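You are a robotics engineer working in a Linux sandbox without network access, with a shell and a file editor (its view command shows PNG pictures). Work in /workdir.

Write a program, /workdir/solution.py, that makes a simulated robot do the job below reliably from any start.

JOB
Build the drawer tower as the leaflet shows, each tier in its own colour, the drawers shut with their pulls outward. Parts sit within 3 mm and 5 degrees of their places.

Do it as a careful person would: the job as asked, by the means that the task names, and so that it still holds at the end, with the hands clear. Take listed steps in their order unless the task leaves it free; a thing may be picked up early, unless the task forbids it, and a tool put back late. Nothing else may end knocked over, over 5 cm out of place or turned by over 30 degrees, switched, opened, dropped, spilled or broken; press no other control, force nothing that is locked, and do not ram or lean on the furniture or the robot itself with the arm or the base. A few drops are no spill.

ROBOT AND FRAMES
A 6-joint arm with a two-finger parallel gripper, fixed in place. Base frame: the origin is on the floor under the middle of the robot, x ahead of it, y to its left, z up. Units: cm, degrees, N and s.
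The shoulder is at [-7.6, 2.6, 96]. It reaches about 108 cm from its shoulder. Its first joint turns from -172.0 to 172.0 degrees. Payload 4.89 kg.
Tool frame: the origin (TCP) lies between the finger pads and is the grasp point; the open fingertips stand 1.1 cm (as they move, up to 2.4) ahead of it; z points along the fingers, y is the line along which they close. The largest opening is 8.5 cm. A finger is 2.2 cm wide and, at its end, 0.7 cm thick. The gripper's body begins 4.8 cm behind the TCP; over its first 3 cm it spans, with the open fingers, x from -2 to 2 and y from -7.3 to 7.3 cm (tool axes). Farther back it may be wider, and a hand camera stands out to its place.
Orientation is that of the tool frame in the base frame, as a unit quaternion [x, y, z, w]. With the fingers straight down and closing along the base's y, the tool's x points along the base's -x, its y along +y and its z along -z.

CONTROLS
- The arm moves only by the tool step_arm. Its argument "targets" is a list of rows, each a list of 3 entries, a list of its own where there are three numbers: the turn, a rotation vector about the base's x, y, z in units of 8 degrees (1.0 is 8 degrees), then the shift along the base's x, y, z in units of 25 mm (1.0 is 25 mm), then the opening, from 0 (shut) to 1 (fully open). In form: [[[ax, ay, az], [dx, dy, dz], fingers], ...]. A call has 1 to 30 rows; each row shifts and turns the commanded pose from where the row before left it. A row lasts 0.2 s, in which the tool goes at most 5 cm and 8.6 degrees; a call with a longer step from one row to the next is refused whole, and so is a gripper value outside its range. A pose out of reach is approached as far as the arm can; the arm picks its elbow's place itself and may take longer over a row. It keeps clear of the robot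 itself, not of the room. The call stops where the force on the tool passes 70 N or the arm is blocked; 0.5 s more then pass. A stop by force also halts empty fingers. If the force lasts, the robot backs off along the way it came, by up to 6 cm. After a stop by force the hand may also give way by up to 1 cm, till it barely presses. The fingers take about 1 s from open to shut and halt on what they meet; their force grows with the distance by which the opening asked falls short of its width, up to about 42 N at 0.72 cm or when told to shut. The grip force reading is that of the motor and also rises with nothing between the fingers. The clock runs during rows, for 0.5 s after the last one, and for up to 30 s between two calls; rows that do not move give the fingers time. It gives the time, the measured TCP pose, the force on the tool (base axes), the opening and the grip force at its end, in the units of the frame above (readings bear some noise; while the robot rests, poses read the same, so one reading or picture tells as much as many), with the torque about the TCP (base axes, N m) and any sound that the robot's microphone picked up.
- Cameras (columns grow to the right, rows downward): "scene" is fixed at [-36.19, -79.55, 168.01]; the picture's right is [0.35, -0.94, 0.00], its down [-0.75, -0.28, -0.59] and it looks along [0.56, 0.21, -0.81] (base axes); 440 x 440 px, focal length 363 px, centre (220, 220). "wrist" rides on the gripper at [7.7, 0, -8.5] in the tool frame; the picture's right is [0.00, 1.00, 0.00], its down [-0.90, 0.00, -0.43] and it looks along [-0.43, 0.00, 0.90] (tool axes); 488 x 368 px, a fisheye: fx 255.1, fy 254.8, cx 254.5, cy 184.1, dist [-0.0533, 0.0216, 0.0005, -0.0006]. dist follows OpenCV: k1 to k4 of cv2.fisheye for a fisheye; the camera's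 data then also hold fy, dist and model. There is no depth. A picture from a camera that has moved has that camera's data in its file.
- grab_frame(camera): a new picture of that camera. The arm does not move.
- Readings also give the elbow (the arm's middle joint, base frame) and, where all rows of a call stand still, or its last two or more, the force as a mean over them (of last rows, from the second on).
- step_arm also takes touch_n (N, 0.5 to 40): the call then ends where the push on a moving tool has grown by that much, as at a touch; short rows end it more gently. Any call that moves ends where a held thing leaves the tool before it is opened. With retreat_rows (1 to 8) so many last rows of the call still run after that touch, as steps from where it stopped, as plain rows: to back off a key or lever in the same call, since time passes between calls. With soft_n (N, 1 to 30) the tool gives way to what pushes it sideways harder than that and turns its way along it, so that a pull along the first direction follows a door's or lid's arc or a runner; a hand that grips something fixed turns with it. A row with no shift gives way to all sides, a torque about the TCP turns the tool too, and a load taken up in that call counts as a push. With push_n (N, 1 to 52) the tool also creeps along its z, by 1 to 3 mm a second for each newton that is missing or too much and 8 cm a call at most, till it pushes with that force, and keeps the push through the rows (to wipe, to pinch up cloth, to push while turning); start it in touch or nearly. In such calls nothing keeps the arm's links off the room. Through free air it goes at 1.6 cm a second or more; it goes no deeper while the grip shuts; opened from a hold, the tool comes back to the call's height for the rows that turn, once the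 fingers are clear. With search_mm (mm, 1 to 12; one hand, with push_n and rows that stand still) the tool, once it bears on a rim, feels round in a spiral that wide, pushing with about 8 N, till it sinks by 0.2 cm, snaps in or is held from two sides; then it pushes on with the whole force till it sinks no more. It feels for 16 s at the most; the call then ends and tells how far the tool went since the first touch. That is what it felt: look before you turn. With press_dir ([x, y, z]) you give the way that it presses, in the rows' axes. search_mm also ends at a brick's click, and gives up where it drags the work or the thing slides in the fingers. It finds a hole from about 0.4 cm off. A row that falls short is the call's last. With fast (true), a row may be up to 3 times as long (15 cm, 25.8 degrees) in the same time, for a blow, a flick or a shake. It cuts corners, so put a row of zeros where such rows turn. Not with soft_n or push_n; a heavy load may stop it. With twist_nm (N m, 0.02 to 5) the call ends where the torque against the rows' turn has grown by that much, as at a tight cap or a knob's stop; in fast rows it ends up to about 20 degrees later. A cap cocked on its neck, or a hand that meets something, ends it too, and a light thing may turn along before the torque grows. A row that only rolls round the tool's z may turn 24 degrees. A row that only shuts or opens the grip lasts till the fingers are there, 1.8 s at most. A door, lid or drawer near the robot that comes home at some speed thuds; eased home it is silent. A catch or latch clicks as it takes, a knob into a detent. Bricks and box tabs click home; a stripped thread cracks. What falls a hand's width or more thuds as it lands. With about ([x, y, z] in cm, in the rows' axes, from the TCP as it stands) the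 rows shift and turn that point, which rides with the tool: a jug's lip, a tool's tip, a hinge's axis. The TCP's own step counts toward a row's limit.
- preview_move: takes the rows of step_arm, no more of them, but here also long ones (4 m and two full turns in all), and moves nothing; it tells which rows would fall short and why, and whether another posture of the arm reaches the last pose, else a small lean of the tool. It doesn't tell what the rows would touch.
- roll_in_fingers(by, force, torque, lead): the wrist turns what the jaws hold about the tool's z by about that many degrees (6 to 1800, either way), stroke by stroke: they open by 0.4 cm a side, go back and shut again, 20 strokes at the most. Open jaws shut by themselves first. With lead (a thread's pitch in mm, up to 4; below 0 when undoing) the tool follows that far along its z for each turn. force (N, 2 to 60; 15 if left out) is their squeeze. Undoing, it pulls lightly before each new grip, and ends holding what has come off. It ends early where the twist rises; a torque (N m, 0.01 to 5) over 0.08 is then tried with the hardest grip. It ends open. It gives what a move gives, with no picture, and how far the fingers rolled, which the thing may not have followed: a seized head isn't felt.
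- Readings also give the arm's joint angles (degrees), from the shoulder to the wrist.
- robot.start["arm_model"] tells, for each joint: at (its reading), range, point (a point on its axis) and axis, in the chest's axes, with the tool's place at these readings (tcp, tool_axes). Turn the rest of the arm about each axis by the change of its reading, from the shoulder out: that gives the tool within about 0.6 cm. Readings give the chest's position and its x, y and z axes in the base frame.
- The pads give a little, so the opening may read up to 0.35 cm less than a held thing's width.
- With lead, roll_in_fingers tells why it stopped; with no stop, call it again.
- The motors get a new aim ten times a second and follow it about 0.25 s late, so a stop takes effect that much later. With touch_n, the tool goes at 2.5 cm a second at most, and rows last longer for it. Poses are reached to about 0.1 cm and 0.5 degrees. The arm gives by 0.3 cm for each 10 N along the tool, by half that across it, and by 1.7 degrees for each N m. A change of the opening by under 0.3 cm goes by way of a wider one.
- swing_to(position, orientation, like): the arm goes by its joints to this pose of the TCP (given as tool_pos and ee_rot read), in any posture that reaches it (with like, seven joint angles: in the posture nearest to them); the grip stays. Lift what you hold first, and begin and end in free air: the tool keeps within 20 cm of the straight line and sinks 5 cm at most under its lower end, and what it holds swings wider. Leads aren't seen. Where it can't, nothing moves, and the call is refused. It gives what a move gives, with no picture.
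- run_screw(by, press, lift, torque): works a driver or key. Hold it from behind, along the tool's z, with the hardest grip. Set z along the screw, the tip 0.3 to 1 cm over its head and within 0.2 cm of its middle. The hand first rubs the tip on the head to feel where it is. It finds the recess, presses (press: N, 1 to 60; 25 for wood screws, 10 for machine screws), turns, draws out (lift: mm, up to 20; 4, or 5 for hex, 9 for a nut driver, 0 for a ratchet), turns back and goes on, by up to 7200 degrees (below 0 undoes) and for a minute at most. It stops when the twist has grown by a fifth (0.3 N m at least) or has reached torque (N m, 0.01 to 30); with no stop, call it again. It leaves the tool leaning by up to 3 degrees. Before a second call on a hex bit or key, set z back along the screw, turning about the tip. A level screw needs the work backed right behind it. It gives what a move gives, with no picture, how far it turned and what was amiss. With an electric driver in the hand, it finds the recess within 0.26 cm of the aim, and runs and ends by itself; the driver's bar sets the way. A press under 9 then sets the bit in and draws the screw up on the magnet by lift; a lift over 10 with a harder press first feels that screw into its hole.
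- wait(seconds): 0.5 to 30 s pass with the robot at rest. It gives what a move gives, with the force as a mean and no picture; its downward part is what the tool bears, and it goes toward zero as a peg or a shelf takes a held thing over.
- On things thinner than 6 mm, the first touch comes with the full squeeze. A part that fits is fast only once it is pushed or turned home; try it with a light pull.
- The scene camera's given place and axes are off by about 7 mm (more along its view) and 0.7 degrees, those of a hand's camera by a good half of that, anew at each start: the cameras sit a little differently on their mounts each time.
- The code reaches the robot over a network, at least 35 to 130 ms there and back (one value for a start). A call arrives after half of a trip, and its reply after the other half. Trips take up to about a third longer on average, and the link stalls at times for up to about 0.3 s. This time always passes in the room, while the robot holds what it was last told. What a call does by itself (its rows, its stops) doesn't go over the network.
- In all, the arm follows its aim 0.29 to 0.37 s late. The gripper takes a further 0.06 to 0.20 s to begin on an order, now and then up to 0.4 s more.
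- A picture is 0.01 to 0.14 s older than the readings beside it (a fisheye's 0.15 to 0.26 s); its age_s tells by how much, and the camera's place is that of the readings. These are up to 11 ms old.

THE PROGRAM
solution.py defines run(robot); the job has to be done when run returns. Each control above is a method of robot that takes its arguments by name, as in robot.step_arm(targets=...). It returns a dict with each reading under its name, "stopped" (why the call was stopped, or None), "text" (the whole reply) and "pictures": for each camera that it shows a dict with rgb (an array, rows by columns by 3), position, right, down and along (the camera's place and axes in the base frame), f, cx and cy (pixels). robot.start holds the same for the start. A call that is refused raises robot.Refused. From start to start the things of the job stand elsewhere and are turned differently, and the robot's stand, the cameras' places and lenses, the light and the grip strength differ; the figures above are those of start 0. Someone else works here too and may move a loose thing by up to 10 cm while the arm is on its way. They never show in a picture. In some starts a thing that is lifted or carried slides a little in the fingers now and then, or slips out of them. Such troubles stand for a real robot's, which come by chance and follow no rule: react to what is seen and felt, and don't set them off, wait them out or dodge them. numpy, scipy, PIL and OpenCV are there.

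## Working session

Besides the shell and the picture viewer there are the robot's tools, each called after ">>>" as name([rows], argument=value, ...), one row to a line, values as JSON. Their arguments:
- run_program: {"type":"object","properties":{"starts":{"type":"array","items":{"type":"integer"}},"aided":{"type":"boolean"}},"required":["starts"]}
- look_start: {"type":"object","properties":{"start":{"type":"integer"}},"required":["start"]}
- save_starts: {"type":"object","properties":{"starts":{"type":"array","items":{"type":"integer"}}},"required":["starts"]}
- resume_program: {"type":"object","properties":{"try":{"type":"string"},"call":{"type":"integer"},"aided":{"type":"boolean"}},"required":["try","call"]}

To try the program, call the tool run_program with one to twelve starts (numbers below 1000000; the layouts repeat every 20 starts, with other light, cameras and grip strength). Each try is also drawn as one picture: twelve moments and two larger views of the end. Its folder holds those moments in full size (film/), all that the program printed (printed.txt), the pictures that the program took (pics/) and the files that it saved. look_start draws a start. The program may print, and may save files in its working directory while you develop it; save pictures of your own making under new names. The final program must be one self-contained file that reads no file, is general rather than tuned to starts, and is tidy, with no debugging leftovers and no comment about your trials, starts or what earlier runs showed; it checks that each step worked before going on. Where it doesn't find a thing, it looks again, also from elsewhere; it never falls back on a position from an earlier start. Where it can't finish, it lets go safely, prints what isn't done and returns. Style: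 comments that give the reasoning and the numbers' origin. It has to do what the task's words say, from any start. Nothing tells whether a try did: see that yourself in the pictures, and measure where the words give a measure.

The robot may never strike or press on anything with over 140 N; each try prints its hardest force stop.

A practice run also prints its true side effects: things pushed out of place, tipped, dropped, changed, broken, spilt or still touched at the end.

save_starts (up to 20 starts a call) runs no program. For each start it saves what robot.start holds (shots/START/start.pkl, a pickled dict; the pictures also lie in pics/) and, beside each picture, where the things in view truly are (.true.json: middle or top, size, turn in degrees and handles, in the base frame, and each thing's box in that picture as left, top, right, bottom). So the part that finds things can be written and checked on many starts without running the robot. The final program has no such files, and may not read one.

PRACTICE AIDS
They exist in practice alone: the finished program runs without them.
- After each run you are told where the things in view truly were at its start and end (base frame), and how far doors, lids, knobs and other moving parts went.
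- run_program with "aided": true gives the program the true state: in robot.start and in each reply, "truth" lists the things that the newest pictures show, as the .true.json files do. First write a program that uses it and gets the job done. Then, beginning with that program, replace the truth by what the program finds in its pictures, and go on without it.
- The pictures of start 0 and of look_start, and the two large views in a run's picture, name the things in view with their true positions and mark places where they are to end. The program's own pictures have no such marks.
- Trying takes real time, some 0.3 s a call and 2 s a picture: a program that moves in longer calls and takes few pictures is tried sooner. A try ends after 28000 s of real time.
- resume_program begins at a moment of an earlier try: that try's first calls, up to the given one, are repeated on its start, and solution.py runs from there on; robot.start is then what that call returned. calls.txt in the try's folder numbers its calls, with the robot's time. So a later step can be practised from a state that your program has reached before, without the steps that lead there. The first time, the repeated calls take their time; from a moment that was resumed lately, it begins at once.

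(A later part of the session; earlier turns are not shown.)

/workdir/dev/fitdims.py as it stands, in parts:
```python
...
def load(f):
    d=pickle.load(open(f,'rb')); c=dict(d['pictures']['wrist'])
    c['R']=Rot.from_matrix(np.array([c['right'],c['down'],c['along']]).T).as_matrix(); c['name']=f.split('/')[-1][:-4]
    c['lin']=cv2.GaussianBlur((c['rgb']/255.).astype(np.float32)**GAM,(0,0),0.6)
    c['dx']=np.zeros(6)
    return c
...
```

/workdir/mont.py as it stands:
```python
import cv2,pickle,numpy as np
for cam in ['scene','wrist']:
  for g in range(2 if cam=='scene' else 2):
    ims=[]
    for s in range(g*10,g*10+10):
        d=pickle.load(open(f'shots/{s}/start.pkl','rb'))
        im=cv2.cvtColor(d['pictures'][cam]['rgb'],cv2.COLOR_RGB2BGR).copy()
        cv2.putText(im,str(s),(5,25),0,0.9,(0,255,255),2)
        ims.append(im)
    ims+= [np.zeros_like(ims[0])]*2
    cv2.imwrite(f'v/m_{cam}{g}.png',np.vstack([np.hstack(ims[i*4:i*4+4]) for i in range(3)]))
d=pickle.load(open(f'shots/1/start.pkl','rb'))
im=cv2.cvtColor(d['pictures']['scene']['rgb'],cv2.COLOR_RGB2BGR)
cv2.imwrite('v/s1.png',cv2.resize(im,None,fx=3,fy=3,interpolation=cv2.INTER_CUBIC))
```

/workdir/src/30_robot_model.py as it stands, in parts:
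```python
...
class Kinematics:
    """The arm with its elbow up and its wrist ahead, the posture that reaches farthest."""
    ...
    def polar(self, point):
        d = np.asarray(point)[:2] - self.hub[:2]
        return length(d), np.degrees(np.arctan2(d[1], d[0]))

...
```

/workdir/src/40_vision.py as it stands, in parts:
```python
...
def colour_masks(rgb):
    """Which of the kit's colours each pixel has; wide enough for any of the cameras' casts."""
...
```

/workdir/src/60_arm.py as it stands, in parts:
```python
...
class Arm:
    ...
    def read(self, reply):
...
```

```bash
cd /workdir && cat src/30_robot_model.py src/40_vision.py
```

```text
# ---------------------------------------------------------------------------
# The robot's own shape and joints.
# ---------------------------------------------------------------------------

WIDEST = 8.5


def tip_ahead(gap):
    """How far the fingertips stand ahead of the TCP: they swing on 5.68 cm links (1.1 open, 2.4 shut)."""
    return np.sqrt(5.68 ** 2 - (gap / 2 - 0.55) ** 2) - 3.21


def finger_boxes(gap):
    """Pads, fingers and their links in the tool frame."""
    half, tip = gap / 2, tip_ahead(gap)
    boxes = [(-1.1, 1.1, half, half + 0.75, tip - 3.75, tip),
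             (-0.8, 0.8, half + 0.7, half + 1.25, tip - 3.75, tip - 1.5)]
    swing = np.radians(46 * (1 - gap / WIDEST) - 7)
    crank = 3.06 + 3.17 * np.cos(swing), -8.35 + 3.17 * np.sin(swing)
    inner, outer = (half + 0.77, tip - 4.45), (half + 2.57, tip - 5.1)
    for begin, end, width in (((1.32, -7.75), inner, 1.95), (inner, outer, 1.35), (outer, crank, 1.1)):
        boxes += [(-width, width, y - 0.55, y + 0.55, z - 0.55, z + 0.55) for y, z in np.linspace(begin, end, 6)]
    return as_corners(mirrored(boxes, 1))


def as_corners(boxes):
    return np.array(boxes, float).reshape(-1, 3, 2).transpose(0, 2, 1)


PALM = as_corners([(-2, 2, -4.2, 4.2, -9, -6.2), (-3.2, 3.2, -4.2, 4.2, -10, -7.8), (-3.9, 3.9, -4.2, 4.2, -19, -10)])
CAMERA_CASE = as_corners([(3.9, 10.8, -2.6, 2.6, -14, -7.0)])
HAND_BALLS = balls_in(np.vstack([PALM, CAMERA_CASE]), 1.2)


class Kinematics:
    """The arm with its elbow up and its wrist ahead, the posture that reaches farthest."""

    def __init__(self, start):
        model = start["arm_model"]
        point, axis = np.array(model["point"]), np.array(model["axis"])
        self.hub = point[0] + start["chest position"]

        def across(a, b):
            return length(np.cross(point[b] - point[a], axis[a]))
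        self.upper, self.fore, self.wrist = across(1, 3), across(3, 4), across(6, 5)
        self.offset = (point[5] - point[0]) @ axis[1]
        self.hand = (model["tcp"] - point[5]) @ axis[6]
        # Keep off the joints' ends, the stretched elbow and the wrist's straight positions.
        self.limits = np.delete(np.array(model["range"]), 2, 0) + [4, -4]
        self.limits[2, 0], self.limits[4] = 14, (25, 155)

    def polar(self, point):
        d = np.asarray(point)[:2] - self.hub[:2]
        return length(d), np.degrees(np.arctan2(d[1], d[0]))

    def spot(self, radius, bearing, height):
        return np.r_[self.hub[:2] + radius * turn(z=bearing)[:2, 0], height]

    def joints(self, T):
        """The six joint angles for a tool pose, or None out of reach."""
        z = T[:3, 2]
        centre = T[:3, 3] - self.hand * z - self.hub
        radius = length(centre[:2])
        if radius < 28:     # the hand would come near the robot's own column
            return None
        q1 = np.arctan2(centre[1], centre[0]) - np.arcsin(self.offset / radius)
        ahead, side = np.array([np.cos(q1), np.sin(q1), 0]), np.array([-np.sin(q1), np.cos(q1), 0])
        link = np.cross(z, side)
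        link /= max(length(link), 1e-9)
        end = centre - self.wrist * link
        r, h = end @ ahead, end[2]
        bend = (r * r + h * h - self.upper ** 2 - self.fore ** 2) / (2 * self.upper * self.fore)
        if abs(bend) > 1:
            return None
        q3 = np.arccos(bend)
        q2 = np.arctan2(r, h) - np.arctan2(self.fore * np.sin(q3), self.upper + self.fore * bend)
        q4 = q2 + q3 - np.arctan2(-link[2], link @ ahead)
        q5 = np.arccos(np.clip(z @ side, -1, 1))
        q6 = np.arctan2(link @ T[:3, 1], -link @ T[:3, 0])
        q = np.degrees([q1, q2, q3, q4, q5, q6])
        return q if (q >= self.limits[:, 0]).all() and (q <= self.limits[:, 1]).all() else None

    def frames(self, q):
        """Elbow, forearm's end, wrist's middle and tool, as poses."""
        elbow = shift(*self.hub) @ turn(z=q[0]) @ turn(y=q[1]) @ shift(z=self.upper) @ turn(y=q[2])
        end = elbow @ shift(z=self.fore) @ turn(y=-q[3])
        centre = end @ shift(self.wrist, self.offset) @ turn(x=90 - q[4]) @ turn(y=180)
        return elbow, end, centre, centre @ turn(z=q[5]) @ shift(z=self.hand)

    def tool(self, q):
        return self.frames(q)[3]

    def link_balls(self, q):
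        elbow, end, centre, _ = self.frames(q)
        path = [elbow[:3, 3], end[:3, 3], carry(end, [0, self.offset, 0]), centre[:3, 3]]
        points = np.vstack([np.linspace(a, b, n) for a, b, n in zip(path, path[1:], (10, 4, 3))])
        return np.c_[points, np.full(len(points), 6.0)]     # the joints' housings are 12 cm thick at most


# ---------------------------------------------------------------------------
# Measuring: the models' edges are fitted to the edges in the hand camera's pictures.
# ---------------------------------------------------------------------------

class View:
    """One picture of the hand camera. `mount` is shared by all views: the camera's error on its mount."""

    def __init__(self, picture, tool, gap, mount):
        self.lens, self.tool, self.mount = picture, tool, mount
        self.given = shift(*picture["position"])
        self.given[:3, :3] = Rotation.from_matrix(
            np.column_stack([picture["right"], picture["down"], picture["along"]])).as_matrix()
        rgb = picture["rgb"].astype(np.float32)
        self.image = cv2.GaussianBlur(rgb * (0.8 / np.percentile(rgb.max(2), 90)), (0, 0), 0.6)
        self.hand = np.vstack([finger_boxes(gap), PALM]) + [[[-0.12], [0.12]]]
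        self.nudge = np.eye(4)      # this picture's own small error of pose

    @property
    def camera(self):
        return self.given @ self.mount @ self.nudge

    def pixels(self, local):
        """Fisheye projection of points in the camera's frame."""
        lens, off = self.lens, np.hypot(local[:, 0], local[:, 1]) + 1e-9
        angle = np.arctan2(off, local[:, 2])
        scale = angle * np.polyval([*lens["dist"][::-1], 1], angle ** 2) / off
        return local[:, :2] * scale[:, None] * [lens["f"], lens["fy"]] + [lens["cx"], lens["cy"]]

    def project(self, points):
        """Pixels of base-frame points, and which lie in the picture, clear of its black rim."""
        local = carry(inverse(self.camera), points)
        uv = self.pixels(local)
        inside = ((uv > 5) & (uv < np.array(self.image.shape[1::-1]) - 6)).all(1)
        return uv, inside & (local[:, 2] > 0.6 * np.linalg.norm(local, axis=1))

    def visible(self, points, parts):
        """Which points are in the picture and hidden by neither the hand nor one of the parts."""
        seen, eye = self.project(points)[1], self.camera[:3, 3]
        solids = [(self.tool, self.hand)]
        if seen.any():
            middle = points[seen].mean(0)
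            spread, ray = np.linalg.norm(points[seen] - middle, axis=1).max(), middle - eye
            for part in parts:
                share = np.clip((part.middle - eye) @ ray / (ray @ ray), 0, 1)
                if length(eye + share * ray - part.middle) < spread + part.shape.radius:
                    solids.append((part.pose, part.shape.boxes))
        for pose, boxes in solids:
            back = inverse(pose)
            seen[seen] = ~ray_blocked(carry(back, eye), carry(back, points[seen]), boxes)
        return seen

    def colours(self, uv):
        uv = uv.astype(np.float32)
        return cv2.remap(self.image, uv[..., 0], uv[..., 1], cv2.INTER_CUBIC, borderMode=cv2.BORDER_REPLICATE)


class Edges:
    """The edge points of some parts that one view should show."""

    CLEAR = 0.07    # a change of colour per pixel from which on an edge counts in full

    def __init__(self, view, parts, others):
        self.view, self.parts, self.picked = view, parts, []
        for part in parts:
            shape = part.shape
            # Farther than 20 cm, every second point will do.
            every = 1 if length(part.middle - view.camera[:3, 3]) < 20 else 2
            index = np.arange(0, len(shape.points), every)
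            points = carry(part.pose, shape.points[index] + 0.012 * shape.outward[index])
            keep = view.visible(points, [*parts, *others])
            if part.kind == "divider":      # the holder hides its lower half
                keep &= points[:, 2] > TABLE + 2.6
            self.picked.append(index[keep])
        self.count = sum(map(len, self.picked))
        if self.count:
            self.place()
            self._weigh()

    def _gather(self, value):
        return np.concatenate([value(part)[index] for part, index in zip(self.parts, self.picked)])

    def place(self):
        """Where the points fall now, and how many pixels they move across their edge per cm."""
        self.points = self._gather(lambda p: carry(p.pose, p.shape.points))
        along = self._gather(lambda p: p.shape.along @ p.pose[:3, :3].T)
        camera = self.view.camera
        local = carry(inverse(camera), self.points)
        self.uv = self.view.pixels(local)
        slope = np.stack([self.view.pixels(local + 1e-3 * camera[a, :3]) - self.uv for a in range(3)], 2) * 1e3
        tangent = np.einsum("nij,nj->ni", slope, along)
        self.stretch = np.linalg.norm(tangent, axis=1) + 1e-9
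        self.tangent = tangent / self.stretch[:, None]
        self.normal = self.tangent[:, ::-1] * [-1, 1]
        self.gain = np.einsum("ni,nij->nj", self.normal, slope)

    def _weigh(self):
        """Inner edges are faint, edges seen end-on say little, and close pairs blur into one."""
        self.weight = np.where(self._gather(lambda p: p.shape.outer), 1, 0.3)
        self.weight *= np.minimum(1, self.stretch / np.linalg.norm(self.gain, axis=1).clip(1e-6) * 1.3)
        line = self._gather(lambda p: p.shape.line + 1e5 * self.parts.index(p))
        a, b = cKDTree(self.uv).query_pairs(4.5, output_type="ndarray").T
        close = ((line[a] != line[b]) & (np.abs((self.tangent[a] * self.tangent[b]).sum(1)) > 0.85)
                 & (np.abs(((self.uv[a] - self.uv[b]) * self.normal[a]).sum(1)) < 2.4))
        self.crowded = np.isin(np.arange(self.count), np.r_[a[close], b[close]])

    def jacobian(self, frame):
        """Pixels across the edge per cm and degree of a twist in `frame`."""
        R = frame[:3, :3]
        return np.c_[self.gain @ R, np.radians(np.cross(self.points - frame[:3, 3], self.gain) @ R)]

    def profiles(self, reach):
        """The change of colour across each edge point, every half pixel up to `reach` pixels away."""
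        steps = np.arange(-2 * reach - 2, 2 * reach + 3) / 2
        lines = self.uv[:, None] + self.normal[:, None] * steps[:, None]
        colour = sum(self.view.colours(lines + side * self.tangent[:, None]) for side in (-1.2, 0, 1.2)) / 3
        return np.linalg.norm(colour[:, 2:] - colour[:, :-2], axis=2)

    def match(self, reach):
        """For each point: the way to the likeliest edge in the picture, and how clear that is (0 to 1)."""
        change = self.profiles(reach + 1)
        steps = np.arange(1, change.shape[1] - 1) / 2 - reach - 1
        inner = change[:, 1:-1]
        score = ((inner >= change[:, :-2]) & (inner > change[:, 2:])) * np.sqrt(inner) * np.exp(-(steps / reach) ** 2 * 1.4)
        best, rows = score.argmax(1), np.arange(self.count)
        before, peak, after = (change[rows, best + i] for i in range(3))
        way = steps[best] + 0.25 * (before - after) / np.minimum(before - 2 * peak + after, -1e-9)
        return way, np.minimum(1, peak / self.CLEAR) * (score.max(1) > 0)

    def residuals(self, reach):
        """Ways to the edges with their least-squares weights; a good point is within 0.4 px."""
        way, clear = self.match(reach)
        robust = np.clip(1 - (way / (0.8 * reach)) ** 2, 0, 1) ** 2
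        return way, self.weight * np.where(self.crowded, 0.15, 1) * clear ** 2 * robust / 0.4 ** 2


def edges_of(parts, views, others):
    return [edges for edges in (Edges(view, parts, others) for view in views) if edges.count >= 8]


def move(parts, frame, six):
    """Move the parts as one by a twist in `frame`; returns the frame moved along."""
    moved = frame @ twist(six)
    for part in parts:
        part.pose = moved @ inverse(frame) @ part.pose
    return moved


def scan(parts, views, others, frame, spans):
    """Try all twists on a grid within `spans` and take the one that puts most points on edges.

    Thin walls have edges a few pixels apart, between which a plain fit would get caught.
    """
    found = edges_of(parts, views, others)
    if not found:
        return frame
    slopes = np.vstack([edges.jacobian(frame) for edges in found])
    reach = int(min(45, np.percentile(np.abs(slopes) @ spans, 80))) + 2
    change = np.vstack([edges.profiles(reach) for edges in found])
    weight = np.concatenate([edges.weight * np.where(edges.crowded, 0.5, 1) for edges in found])
    gain = change / (change + Edges.CLEAR) * weight[:, None]
    every = len(gain) // 500 + 1
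    gain, slopes = np.pad(gain[::every], ((0, 0), (1, 1))), slopes[::every]
    # One step of the grid moves the points by about 1.2 px, or more if the grid would be too large.
    steps = spans * np.sqrt((slopes ** 2).mean(0)) / 1.2
    while np.prod(2 * np.ceil(steps) + 1) > 20000:
        steps *= 0.9
    grid = np.stack(np.meshgrid(*[np.linspace(-s, s, 2 * int(np.ceil(n)) + 1) for s, n in zip(spans, steps)]), -1)
    grid = grid.reshape(-1, 6).astype(np.float32)
    scores = np.zeros(len(grid))
    for row, slope in zip(gain, slopes.astype(np.float32)):
        scores += row[np.clip((2 * (grid @ slope + reach) + 1.5).astype(int), 0, len(row) - 1)]
    scores *= 1 - 0.03 * (np.abs(grid) / np.maximum(spans, 1e-6)).max(1)    # in doubt, stay near
    return move(parts, frame, grid[scores.argmax()].astype(float))


def fit(parts, views, others, frame, sigmas, spans=None, reaches=(4, 3, 2, 2)):
    """Move the parts as one onto their edges. `sigmas` tell how far each twist in `frame` may be off."""
    prior, stiffness = frame, 1 / np.array(sigmas, float) ** 2
    if spans is not None:
        frame = scan(parts, views, others, frame, np.array(spans, float))
    found = edges_of(parts, views, others)
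    for reach in reaches:
        # Points share their errors in runs along an edge, so they count a fifth each.
        normal, right = np.diag(stiffness), -stiffness * untwist(inverse(prior) @ frame)
        for edges in found:
            edges.place()
            slopes, (way, weight) = edges.jacobian(frame), edges.residuals(reach)
            normal += 0.2 * slopes.T @ (slopes * weight[:, None])
            right += 0.2 * slopes.T @ (weight * way)
        frame = move(parts, frame, np.linalg.solve(normal, right))
    return np.sqrt(np.diag(np.linalg.inv(normal)))


def support(parts, views, others):
    """The share of the parts' edges that the pictures show within a pixel of where they should be."""
    hit = total = 0
    for edges in edges_of(parts, views, others):
        way, clear = edges.match(2)
        near = np.abs(way) < np.where(edges.crowded, 1.5, 1.0)
        hit += (edges.weight * near * np.clip(2.5 * clear - 0.35, 0, 1)).sum()
        total += edges.weight.sum()
    return hit / (total + 5)


def colour_masks(rgb):
    """Which of the kit's colours each pixel has; wide enough for any of the cameras' casts."""
    r, g, b = np.moveaxis(np.asarray(rgb, np.float32) + 0.02, -1, 0)
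    most, least = np.maximum(np.maximum(r, g), b), np.minimum(np.minimum(r, g), b)
    return {"pink": (r > 1.3 * g) & (b > 1.05 * g) & (r > b),
            "blue": (b > 1.4 * r) & (g > 1.1 * r) & (b > g),
            "yellow": (g > 1.6 * b) & (r > 0.95 * g) & (r < 1.45 * g),
            "white": (most < 1.35 * least) & (most > 0.2)}


def colour_share(part, views, others):
    """The share of the part's visible surface that has its colour."""
    spots, hits = carry(part.pose, part.shape.spots), [False]
    if part.kind == "divider":
        spots = spots[spots[:, 2] > TABLE + 2.6]
    for view in views:
        seen = spots[view.visible(spots, [part, *others])]
        if len(seen):
            hits += list(colour_masks(view.colours(view.project(seen)[0][None]))[part.colour][0])
    return np.mean(hits)


def resting_frame(part):
    """The base's axes at the part's middle."""
    return shift(*part.middle)


def calibrate(parts, views, reaches):
    """Fit the camera's mounting error together with the resting parts' places, over many views."""
    mount, size = views[0].mount, 6 + 6 * (len(parts) + len(views))
    # The mount is off by some 4 mm and 0.4 degrees, a reading by 0.3 mm and 0.06 degrees.
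    stiffness = 1 / np.r_[[0.5] * 3, [0.6] * 3, [5, 5, 2, 1e-3, 1e-3, 20] * len(parts),
                          ([0.03] * 3 + [0.06] * 3) * len(views)] ** 2
    for reach in reaches:
        now = np.r_[untwist(mount), np.zeros(6 * len(parts)), *[untwist(view.nudge) for view in views]]
        normal, right = np.diag(stiffness), -stiffness * now
        for i, part in enumerate(parts):
            for edges in edges_of([part], views, [p for p in parts if p is not part]):
                way, weight = edges.residuals(reach)
                of_camera = -edges.jacobian(edges.view.camera)
                slopes = np.c_[of_camera, edges.jacobian(resting_frame(part)), of_camera]
                index = (6 * np.array([0, 1 + i, 1 + len(parts) + views.index(edges.view)])[:, None] + range(6)).ravel()
                normal[np.ix_(index, index)] += 0.2 * slopes.T @ (slopes * weight[:, None])
                right[index] += 0.2 * slopes.T @ (weight * way)
        step = np.linalg.solve(normal, right).reshape(size // 6, 6)
        mount[:] = mount @ twist(step[0])
        for part, six in zip(parts, step[1:]):
            move([part], resting_frame(part), six)
        for view, six in zip(views, step[1 + len(parts):]):
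            view.nudge = view.nudge @ twist(six)
```

```bash
cd /workdir && cat src/60_arm.py dev/hook.py dev/lib.py dev/e4.py
```

```text
# ---------------------------------------------------------------------------
# Moving the arm.
# ---------------------------------------------------------------------------

class Arm:
    """Keeps the commanded pose (the rows are relative to it) and the last readings."""

    def __init__(self, robot):
        self.robot, self.kinematics, self.mount = robot, Kinematics(robot.start), np.eye(4)
        self.opening, self.heard = min(WIDEST, robot.start["finger_gap"]), ""
        self.read(robot.start)
        self.aim = self.pose

    def read(self, reply):
        self.reply, self.gap, self.stopped = reply, reply["finger_gap"], reply["stopped"]
        self.pose = shift(*reply["tool_pos"])
        self.pose[:3, :3] = Rotation.from_quat(reply["ee_rot"]).as_matrix()
        self.joints = np.delete(reply["joint angles"], 2)
        self.force = np.array(reply.get("mean force") or reply["force"])
        self.heard += str(reply.get("sound") or "")
        if self.stopped:
            self.aim = self.pose

    def follow(self, poses, rest=0, **options):
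        """One row to each pose, then `rest` rows standing still. False if the robot stopped early."""
        poses = [*poses, *[poses[-1] if poses else self.aim] * rest]
        for first in range(0, len(poses), 30):
            rows = []
            for pose in poses[first:first + 30]:
                step, self.aim = between(self.aim, pose), pose
                rows.append([list(step[3:] / 8), list(step[:3] / 2.5), self.opening / WIDEST])
            self.read(self.robot.step_arm(targets=rows, **options))
            if self.stopped:
                return False
        return True

    def line(self, goal, stride=3.0, rest=0, **options):
        """Straight to the goal, `stride` cm a row at most."""
        step = between(self.aim, goal)
        count = max(1, int(np.ceil(max(length(step[:3]) / stride, length(step[3:]) / 7))))
        return self.follow([blend(self.aim, goal, (i + 1) / count) for i in range(count)], rest, **options)

    def along(self, path, rest=0):
        """Follow closely spaced poses, speeding up and slowing down gently."""
        path = [self.aim, *path]
        steps = np.array([between(a, b) for a, b in zip(path, path[1:])])
        cost = np.maximum(np.linalg.norm(steps[:, :3], axis=1) / 4.2, np.linalg.norm(steps[:, 3:], axis=1) / 7.5)
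        marks = np.r_[0, np.cumsum(cost + 1e-9)]
        pace = np.r_[0.3, 0.7, np.ones(max(0, int(np.ceil(marks[-1] - 2)))), 0.7, 0.3]
        index = np.interp(np.cumsum(pace) / pace.sum() * marks[-1], marks, range(len(path)))
        low = np.minimum(index.astype(int), len(path) - 2)
        return self.follow([blend(path[i], path[i + 1], at - i) for i, at in zip(low, index)], rest)

    def set_fingers(self, gap):
        self.opening = float(np.clip(gap, 0, WIDEST))
        return self.follow([], 1)

    def look(self):
        picture = self.robot.grab_frame(camera="wrist")["pictures"]["wrist"]
        return View(picture, self.pose, self.gap, self.mount)


import pickle, os, time as _time
np.set_printoptions(precision=2,suppress=True,linewidth=170)
_look=Arm.look; _n=[0]
def _l(self):
    v=_look(self); _n[0]+=1
    pickle.dump((v.lens,v.tool,self.gap,self.mount.copy()),open('v%03d.pk'%_n[0],'wb')); v.id=_n[0]
    return v
Arm.look=_l
import os; os.environ['OMP_NUM_THREADS']='1'; os.environ['OPENBLAS_NUM_THREADS']='1'
import pickle,glob,json,time,sys
for _f in sorted(glob.glob('/workdir/src/*.py')): exec(compile(open(_f).read(),_f,'exec'))
np.set_printoptions(precision=2,suppress=True,linewidth=170)
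def tp(r):
    T=shift(*r['tool_pos']); T[:3,:3]=Rotation.from_quat(r['ee_rot']).as_matrix(); return T
def loadv(f,mount=None):
    d=pickle.load(open(f,'rb'))
    if isinstance(d,dict): v=View(d['pictures']['wrist'],tp(d),8.5,np.eye(4) if mount is None else mount)
    else: v=View(d[0],d[1],d[2],d[3] if mount is None else mount)
    v.name=f.split('/')[-1].split('.')[0]; return v
def ray(v,u,w):
    c=v.lens; K=np.array([[c['f'],0,c['cx']],[0,c['fy'],c['cy']],[0,0,1]])
    x=cv2.fisheye.undistortPoints(np.array([[[u,w]]],float),K,np.array(c['dist']))[0,0]; r=v.camera[:3,:3]@[x[0],x[1],1]; return v.camera[:3,3],r/length(r)
def tri(rs):
    A=sum(np.eye(3)-np.outer(r,r) for o,r in rs); b=sum((np.eye(3)-np.outer(r,r))@o for o,r in rs); return np.linalg.solve(A,b)
def overlay(v,parts,sc=2,others=(),hand=False):
    im=cv2.resize(v.lens['rgb'][...,::-1],None,fx=sc,fy=sc,interpolation=cv2.INTER_CUBIC)
    for p in parts:
        e=Edges(v,[p],[q for q in [*parts,*others] if q is not p])
        if e.count:
            way,w=e.residuals(2)
            for u,ww in zip(e.uv,w/e.weight.clip(.01)): cv2.circle(im,tuple(np.round(((u+.5)*sc-.5)*16).astype(int)),12,(0,255,0) if ww>.5 else (0,200,255),-1,cv2.LINE_AA,4)
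    if hand:
        for lo,hi in v.hand-[[[-.12],[.12]]]:
            uv,ok=v.project(carry(v.tool,np.array(list(itertools.product(*zip(lo,hi))))))
            cv2.polylines(im,[cv2.convexHull((uv*sc).astype(np.int32))],True,(0,0,255),1)
    cv2.putText(im,getattr(v,'name',''),(3,14),0,.5,(0,255,255),1)
    return im
def grid(ims,cols,out='/workdir/v/a.png'):
    ims=list(ims)
    while len(ims)%cols: ims.append(np.zeros_like(ims[0]))
    cv2.imwrite(out,np.vstack([np.hstack(ims[i:i+cols]) for i in range(0,len(ims),cols)]))
def run(robot):
    a=Arm(robot); K=a.kinematics
    c=robot.start['pictures']['scene']
    v,u=np.nonzero(colour_masks(c['rgb']/255.)['pink']&(c['rgb'].max(2)>50))
    r=c['along']+np.outer((u-c['cx'])/c['f'],c['right'])+np.outer((v-c['cy'])/c['f'],c['down'])
    P=c['position']+r*((78-c['position'][2])/r[:,2])[:,None]
    pol=np.array([K.polar(p) for p in P]); pol=pol[(pol[:,0]<100)&(pol[:,0]>35)]
    mid=np.mean(np.percentile(pol[:,1],[5,95])); print('bearing',np.percentile(pol[:,1],[5,50,95]))
    def goto(T):
        q=K.joints(T); qs=np.linspace(a.joints,q,30)[1:]
        ok=a.along([K.tool(x) for x in qs],2)
        if not ok or length(between(a.pose,T))>1: print('off',a.stopped,between(a.pose,T))
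    if a.joints[1]<-45:
        T=shift(*K.spot(50,mid,110))@pointing(mid)
        q=K.joints(T)
        try:
            r=robot.swing_to(position=list(T[:3,3]),orientation=list(Rotation.from_matrix(T[:3,:3]).as_quat()),like=list(np.insert(q,2,0)))
            a.read(r); a.aim=a.pose; print(r['text'])
        except robot.Refused as e: print('refused',e); return
    a.line(shift(z=108-a.aim[2,3])@a.aim)
    for rad,b,h,lean in [(52,30,0,-12),(52,0,0,-12),(52,-30,0,-12),(76,-33,0,-8),(76,-11,0,-8),(76,11,0,-8),(76,33,0,-8)]:
        goto(shift(*K.spot(rad,mid+b,108))@pointing(mid+b+h,lean)); a.look()
```

View /workdir/start0/pics/000_scene.png

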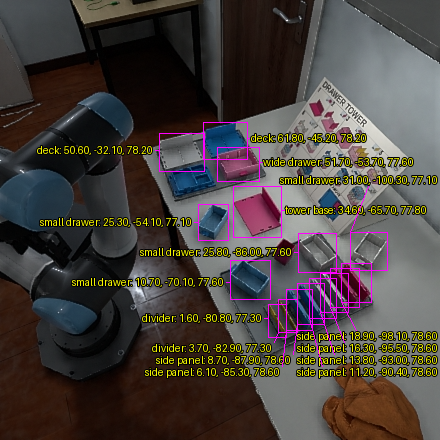

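```bash
cd /workdir && ls runs/006_start9 runs/006_start9/* shots/0 shots/0/pics; cat shots/0/pics/*scene.true.json | head -c 1500; cat dev/e6.py dev/mont.py; cat runs/006_start9/printed.txt | head -30
```

```text
runs/006_start9/calls.txt
runs/006_start9/film.png
runs/006_start9/printed.txt
runs/006_start9/solution.py
runs/006_start9/v001.pk
runs/006_start9/v002.pk
runs/006_start9/v003.pk
runs/006_start9/v004.pk
runs/006_start9/v005.pk
runs/006_start9/v006.pk
runs/006_start9/v007.pk

runs/006_start9:
calls.txt
film
film.png
pics
printed.txt
solution.py
v001.pk
v002.pk
v003.pk
v004.pk
v005.pk
v006.pk
v007.pk

runs/006_start9/film:
00_0s.png
01_0s.png
02_7s.png
03_7s.png
04_7s.png
05_15s.png
06_15s.png
07_21s.png
08_21s.png
09_21s.png
10_21s.png
11_21s.png

runs/006_start9/pics:
000_scene.json
000_scene.png
000_wrist.json
000_wrist.png
003_wrist.json
003_wrist.png
006_wrist.json
006_wrist.png
008_wrist.json
008_wrist.png
010_wrist.json
010_wrist.png
013_wrist.json
013_wrist.png
015_wrist.json
015_wrist.png
018_wrist.json
018_wrist.png

shots/0:
pics
start.pkl

shots/0/pics:
000_scene.json
000_scene.png
000_scene.true.json
000_wrist.json
000_wrist.png
000_wrist.true.json
{"time_s": 0.0, "things": [{"name": "tower base", "centre": [34.6, -65.7, 77.8], "size": [14.3, 10.0, 5.5], "yaw": -137.0, "tilt": 0, "foot_top_z": [75.0, 80.5], "box": [233, 186, 281, 237]}, {"name": "side panel", "centre": [18.9, -98.1, 78.6], "size": [0.9, 10.0, 6.0], "yaw": 135.0, "tilt": 0, "foot_top_z": [75.6, 81.6], "box": [341, 263, 371, 302]}, {"name": "side panel", "centre": [16.3, -95.5, 78.6], "size": [0.9, 10.0, 6.0], "yaw": 135.0, "tilt": 0, "foot_top_z": [75.6, 81.6], "box": [330, 268, 359, 307]}, {"name": "wide drawer", "centre": [51.7, -53.7, 77.6], "size": [12.0, 10.7, 4.2], "yaw": -50.0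, "tilt": 0, "foot_top_z": [75.5, 79.7], "box": [217, 147, 259, 181]}, {"name": "divider", "centre": [3.7, -82.9, 77.3], "size": [0.3, 8.6, 3.7], "yaw": 135.0, "tilt": 0, "foot_top_z": [75.5, 79.2], "box": [278, 299, 297, 332]}, {"name": "divider", "centre": [1.6, -80.8, 77.3], "size": [0.3, 8.6, 3.7], "yaw": 135.0, "tilt": 0, "foot_top_z": [75.5, 79.2], "box": [268, 304, 286, 337]}, {"name": "deck", "centre": [50.6, -32.1, 78.2], "size": [14.3, 10.0, 5.3], "yaw": -50.0, "tilt": 0, "foot_top_z": [75.5, 80.8], "box": [159, 133, 204, 171]}, {"name": "side panel", "centre": [13.8, -93.0, 78.6], "size": [0.9, 10.0, 6.0], "yaw": 135.0, "tilt": 0, "foot_top_z": [75.6, 81.6], "box": [320, 273, 348, 312]}, {"name": "side panel", "centre": [11.2, -90.4, 78.6], "size": [0.9, 10.0, 6.0], "yaw": 135.0, "tilt": 0, "foot_top_z": [75.6, 81.6], "box": [309, 278, 336, 318]}, {"name": "small ddef run(robot):
    a=Arm(robot); K=a.kinematics
    b0=K.polar(a.pose[:3,3])[1]
    def goto(T):
        q=K.joints(T); qs=np.linspace(a.joints,q,30)[1:]
        ok=a.along([K.tool(x) for x in qs],2)
        if not ok or length(between(a.pose,T))>1: print('off',a.stopped,between(a.pose,T)); a.aim=a.pose
    for b,h,lean in [(-75,0,70),(-35,0,70),(5,0,70),(-35,100,30),(-70,-100,30)]:
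        goto(shift(*K.spot(60,b,108))@pointing(b+h,lean)); a.look()
    goto(shift(*K.spot(55,-60,105))@pointing(-60+150,30)); a.look()
    goto(shift(*K.spot(55,-60,105))@pointing(-60,0))
    for r,z in[(45,100),(55,85),(55,108),(70,85),(70,108),(85,85)]:
        A=a.aim; rows=[]; ps=[shift(*K.spot(r,b,z))@pointing(b) for b in range(-60,-145,-4)]
        for P in ps:
            d=between(A,P); A=P; rows.append([list(d[3:]/8),list(d[:3]/2.5),1.])
        print(r,z,robot.preview_move(targets=rows)['text'])
import cv2,pickle,numpy as np,sys
# mont.py out cols scale files...
out,cols,sc=sys.argv[1],int(sys.argv[2]),float(sys.argv[3])
ims=[]
for f in sys.argv[4:]:
    crop=None
    if '@' in f: f,c=f.split('@'); crop=[int(x) for x in c.split(',')]
    if f.endswith('.pkl'):
        d=pickle.load(open(f,'rb')); im=cv2.cvtColor(list(d['pictures'].values())[0]['rgb'],cv2.COLOR_RGB2BGR)
    else: im=cv2.imread(f)
    if crop: im=im[crop[1]:crop[3],crop[0]:crop[2]]
    im=cv2.resize(im,None,fx=sc,fy=sc,interpolation=cv2.INTER_CUBIC if sc>=1 else cv2.INTER_AREA)
    cv2.putText(im,f.split('/')[-1][:-4],(3,14),0,0.5,(0,255,255),1)
    ims.append(im)
H=max(i.shape[0] for i in ims);W=max(i.shape[1] for i in ims)
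ims=[cv2.copyMakeBorder(i,0,H-i.shape[0],0,W-i.shape[1],0) for i in ims]
while len(ims)%cols: ims.append(np.zeros_like(ims[0]))
cv2.imwrite(out,np.vstack([np.hstack(ims[i:i+cols]) for i in range(0,len(ims),cols)]))
bearing [-99.63 -64.82 -54.94]
off None [-5.62  1.62  0.01 -0.04  0.16 -6.33]
off None [-19.43 -14.14  -0.99  -3.2    0.87 -14.  ]
off None [-19.33 -14.31  -0.98  -3.36  -0.48 -14.28]
off None [-19.16 -14.41  -0.96  -2.85  -1.77 -14.08]
off stopped in row 6: the arm was blocked; the commanded pose is now the measured one [-4.4  -6.25 -2.09 -3.36 -3.54  0.43]
```

```bash
cd /workdir && cat > dev/t3.py <<'E'
exec(open('/workdir/dev/lib.py').read())
for s in range(20):
    st=pickle.load(open(f'shots/{s}/start.pkl','rb')); K=Kinematics(st)
    th=json.load(open(f'shots/{s}/pics/000_scene.true.json'))['things']
    pol=np.array([K.polar(t['centre']) for t in th])
    c=st['pictures']['scene']
    v,u=np.nonzero(colour_masks(c['rgb']/255.)['pink']&(c['rgb'].max(2)>50))
    r=np.array(c['along'])+np.outer((u-c['cx'])/c['f'],c['right'])+np.outer((v-c['cy'])/c['f'],c['down'])
    P=c['position']+r*((78-c['position'][2])/r[:,2])[:,None]
    pl=np.array([K.polar(p) for p in P]); pl=pl[(pl[:,0]<100)&(pl[:,0]>35)]
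    b=[t for t in th if 'base' in t['name']]
    print(s,len(th),np.array(st['joint angles']).round(0),np.array(st['tool_pos']).round(0),'r',pol[:,0].min().round(),pol[:,0].max().round(),'b',pol[:,1].min().round(),pol[:,1].max().round(),'pink',np.percentile(pl[:,1],[5,50,95]).round(),'base',np.round(K.polar(b[0]['centre'])) if b else None, b[0]['yaw'] if b else None, K.hub.round(1))
E
python dev/t3.py; python dev/mont.py v/a.png 5 0.8 $(for i in $(seq 0 19); do echo shots/$i/pics/000_scene.png; done)
```

```text
0 16 [ 79. -90.   0.  81. -10.  90.  79.] [-15. -36. 110.] r 55.0 103.0 b -93.0 -36.0 pink [-83. -67. -46.] base [ 72. -66.] -137.0 [ 6. -0. 96.]
1 16 [-83.  -2.   0. 103. 102.  90. -83.] [ 25. -45. 106.] r 56.0 97.0 b -93.0 -31.0 pink [-94. -64. -42.] base [ 78. -64.] -88.0 [ 6. -0. 96.]
2 16 [-93.  -6.   0. 107. 101.  90. -93.] [ 17. -45. 106.] r 66.0 99.0 b -80.0 -28.0 pink [-85. -45. -38.] base [ 85. -54.] 1.0 [ 6. -0. 96.]
3 16 [-100.   -1.    0.  110.  108.   90. -100.] [ 11. -48. 102.] r 60.0 100.0 b -80.0 -27.0 pink [-81. -49. -36.] base [ 83. -55.] 111.0 [ 6. -0. 96.]
4 16 [-96.  -3.   0. 104. 101.  90. -96.] [ 14. -47. 107.] r 44.0 90.0 b -56.0 14.0 pink [-57. -30.   0.] base [ 48. -37.] 174.0 [ 6.  0. 96.]
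5 16 [-65.  -4.   0. 117. 112.  90. -65.] [ 36. -33.  99.] r 58.0 93.0 b -89.0 -26.0 pink [-93. -63. -36.] base [ 62. -62.] -31.0 [ 6.  0. 96.]
6 16 [-74.   8.   0.  88.  96.  90. -74.] [ 34. -49. 110.] r 50.0 89.0 b -91.0 -28.0 pink [-92. -62. -41.] base [ 64. -62.] -63.0 [ 6.  0. 96.]
7 16 [-45.   5.   0.  93.  98.  90. -45.] [ 53. -28. 108.] r 57.0 91.0 b -88.0 -24.0 pink [-79. -57. -33.] base [ 63. -54.] 132.0 [ 6.  0. 96.]
8 16 [-106.    4.    0.  103.  107.   90. -106.] [  5. -52. 103.] r 53.0 92.0 b -92.0 -26.0 pink [-80. -58. -39.] base [ 63. -62.] 152.0 [ 6.  0. 96.]
9 16 [-68.   8.   0.  98. 106.  90. -68.] [ 38. -44. 103.] r 55.0 103.0 b -88.0 -30.0 pink [-100.  -65.  -55.] base [ 72. -59.] -90.0 [ 6.  0. 96.]
10 16 [-15.  -6.   0. 104.  98.  90. -15.] [ 52.   2. 108.] r 44.0 83.0 b -50.0 27.0 pink [-40. -14.  14.] base [ 60. -13.] 135.0 [ 6.  0. 96.]
11 16 [-112.    5.    0.  100.  105.   90. -112.] [ -1. -53. 104.] r 45.0 89.0 b -92.0 -24.0 pink [-94. -57. -49.] base [ 64. -58.] -118.0 [ 6.  0. 96.]
12 16 [-94.   1.   0. 112. 113.  90. -94.] [ 16. -48.  99.] r 52.0 91.0 b -85.0 -21.0 pink [-92. -52. -34.] base [ 75. -57.] -132.0 [ 6.  0. 96.]
13 16 [-61. -13.   0. 123. 110.  90. -61.] [ 36. -26. 100.] r 53.0 92.0 b -88.0 -28.0 pink [-80. -63. -38.] base [ 71. -59.] 93.0 [ 6.  0. 96.]
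14 16 [-108.   -2.    0.  112.  110.   90. -108.] [  5. -47. 101.] r 47.0 86.0 b -89.0 -22.0 pink [-77. -52. -35.] base [ 63. -57.] 108.0 [ 6.  0. 96.]
15 16 [-44. -11.   0. 107.  96.  90. -44.] [ 45. -18. 110.] r 56.0 98.0 b -87.0 -31.0 pink [-90. -66. -42.] base [ 78. -60.] 58.0 [ 6.  0. 96.]
16 16 [-107.   18.    0.   80.   98.   90. -107.] [  1. -63. 106.] r 59.0 93.0 b -88.0 -27.0 pink [-85. -56. -37.] base [ 64. -63.] -8.0 [ 6.  0. 96.]
17 16 [-113.   12.    0.   99.  111.   90. -113.] [ -4. -56. 100.] r 60.0 97.0 b -85.0 -31.0 pink [-90. -59. -39.] base [ 79. -58.] 111.0 [ 6.  0. 96.]
18 16 [-49.  -7.   0. 106.  99.  90. -49.] [ 45. -24. 108.] r 62.0 99.0 b -87.0 -32.0 pink [-90. -61. -43.] base [ 65. -66.] 146.0 [ 6.  0. 96.]
19 16 [-88.   2.   0. 109. 111.  90. -88.] [ 21. -48. 100.] r 52.0 89.0 b -92.0 -24.0 pink [-82. -61. -39.] base [ 68. -58.] -41.0 [ 6.  0. 96.]
```

View /workdir/v/a.png

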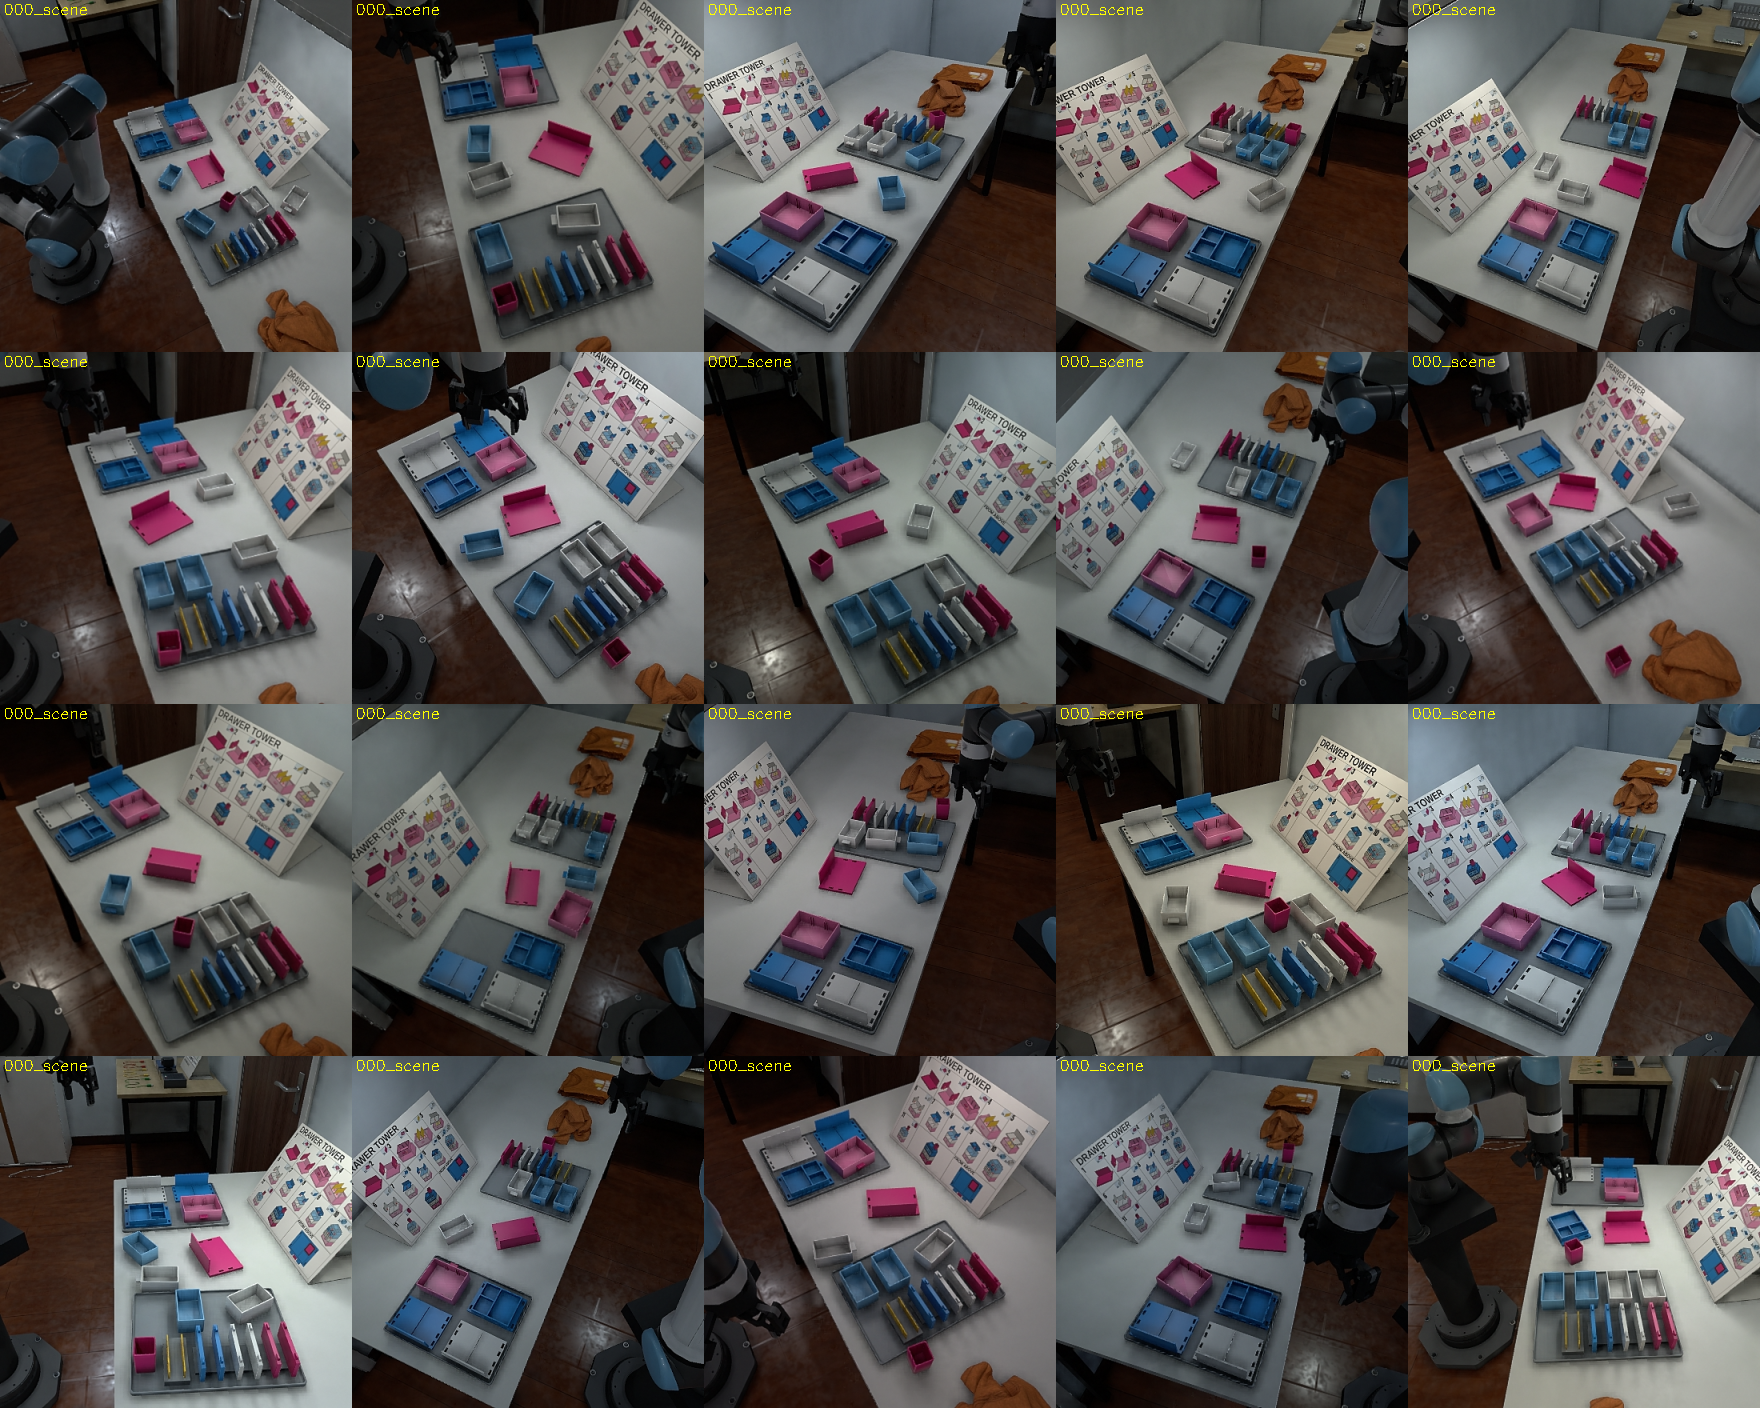

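```bash
cd /workdir && python dev/mont.py v/a.png 4 0.9 runs/006_start4/pics/0{03,06,08,10}_wrist.png runs/006_start9/pics/0{03,06,08,18}_wrist.png 2>&1 || ls runs/006_start4/pics
```

```text
[ WARN:0@0.019] global loadsave.cpp:275 findDecoder imread_('runs/006_start4/pics/003_wrist.png'): can't open/read file: check file path/integrity
Traceback (most recent call last):
  File "/workdir/dev/mont.py", line 12, in <module>
    im=cv2.resize(im,None,fx=sc,fy=sc,interpolation=cv2.INTER_CUBIC if sc>=1 else cv2.INTER_AREA)
cv2.error: OpenCV(4.12.0) /io/opencv/modules/imgproc/src/resize.cpp:4208: error: (-215:Assertion failed) !ssize.empty() in function 'resize'

000_scene.json
000_scene.png
000_wrist.json
000_wrist.png
004_wrist.json
004_wrist.png
006_wrist.json
006_wrist.png
009_wrist.json
009_wrist.png
011_wrist.json
011_wrist.png
014_wrist.json
014_wrist.png
016_wrist.json
016_wrist.png
018_wrist.json
018_wrist.png
```

View /workdir/v/a.png

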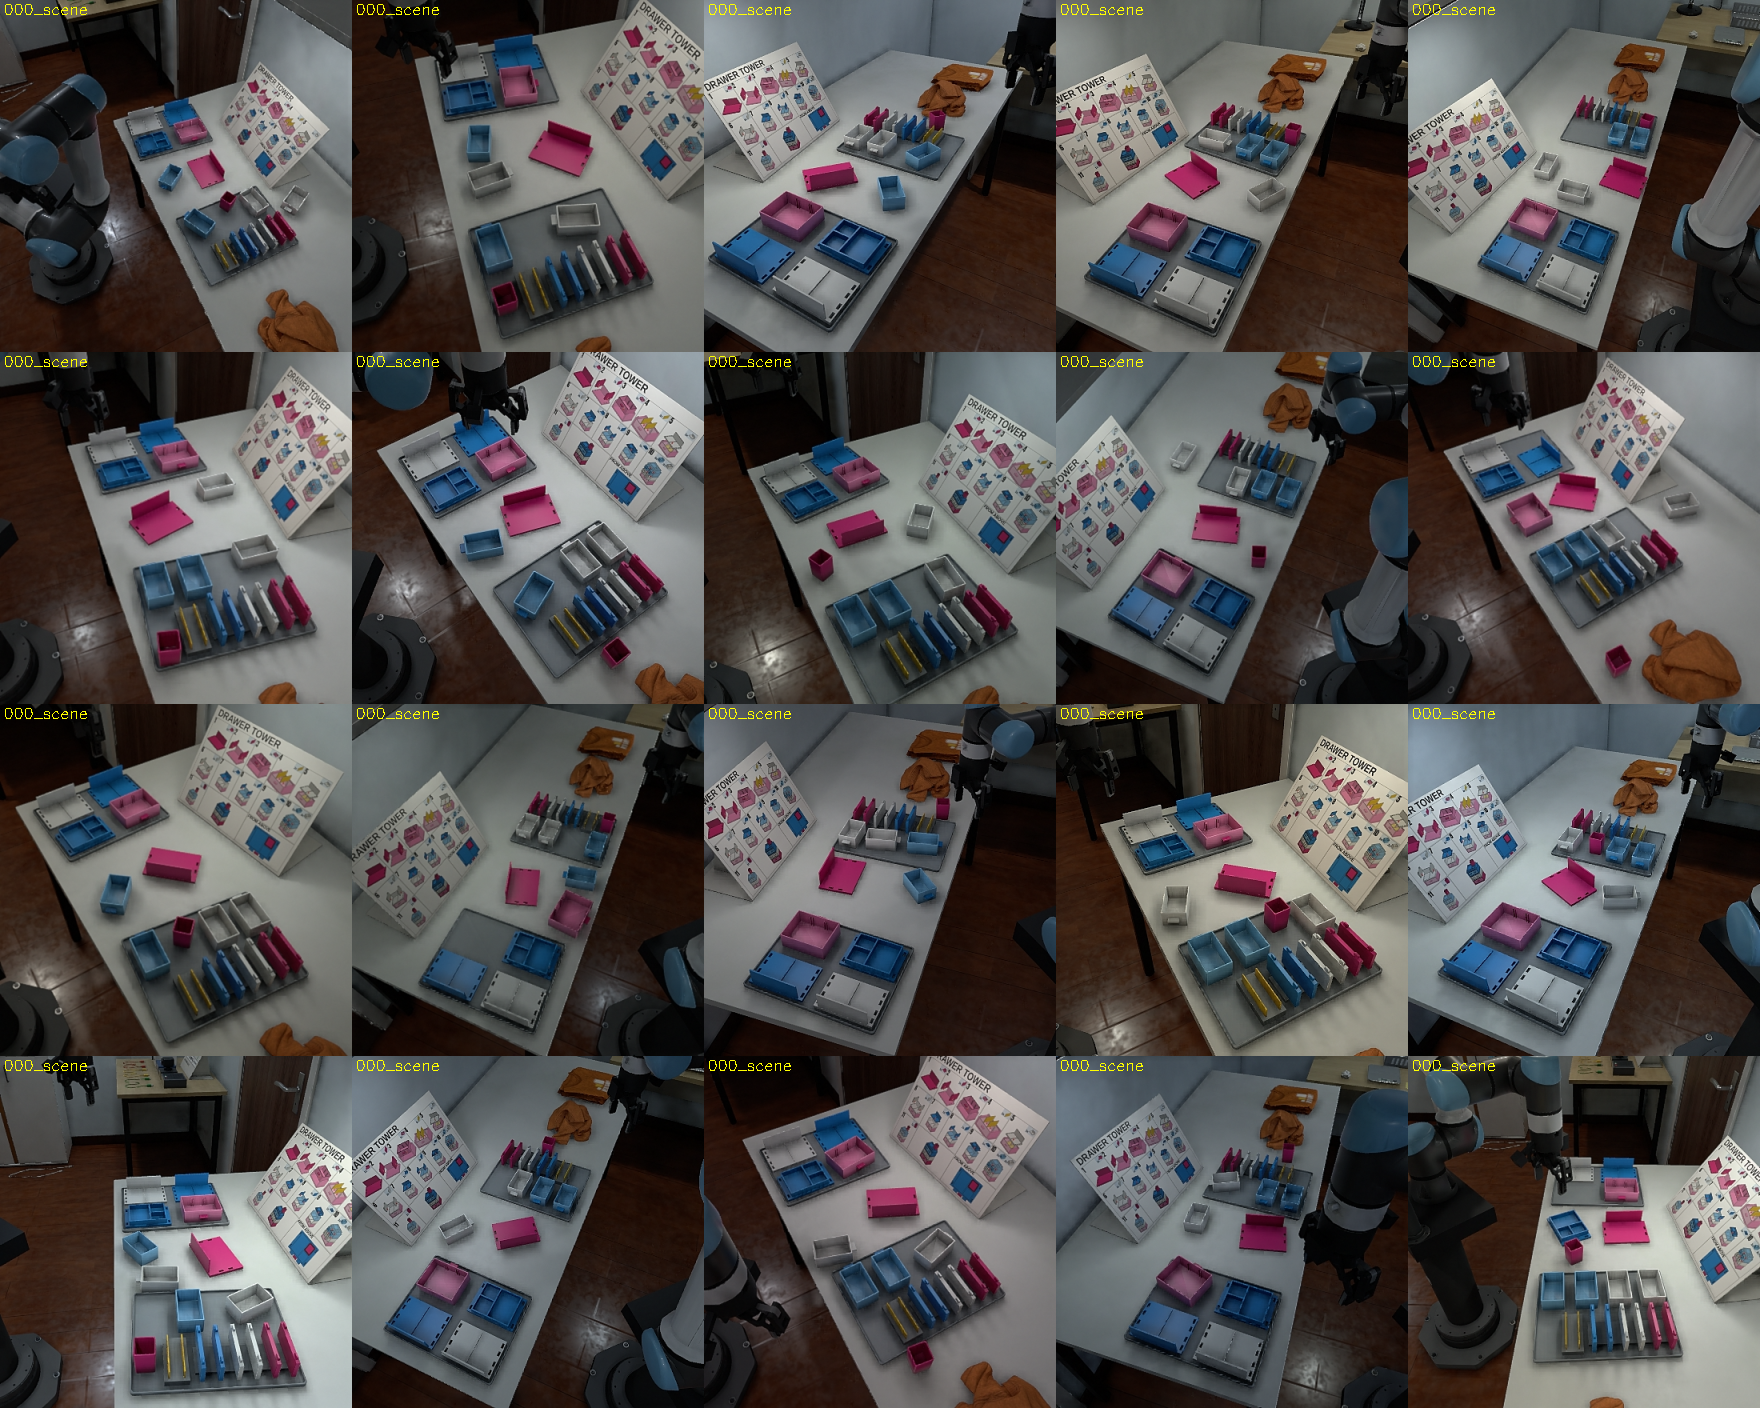

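```bash
cd /workdir && python dev/mont.py v/b.png 3 0.9 runs/006_start4/pics/0{04,06,09,11}_wrist.png runs/006_start9/pics/0{03,18}_wrist.png && python - <<'E'
import cv2
print(cv2.imread('/workdir/v/b.png').shape)
E
```

```text
(662, 1317, 3)
```

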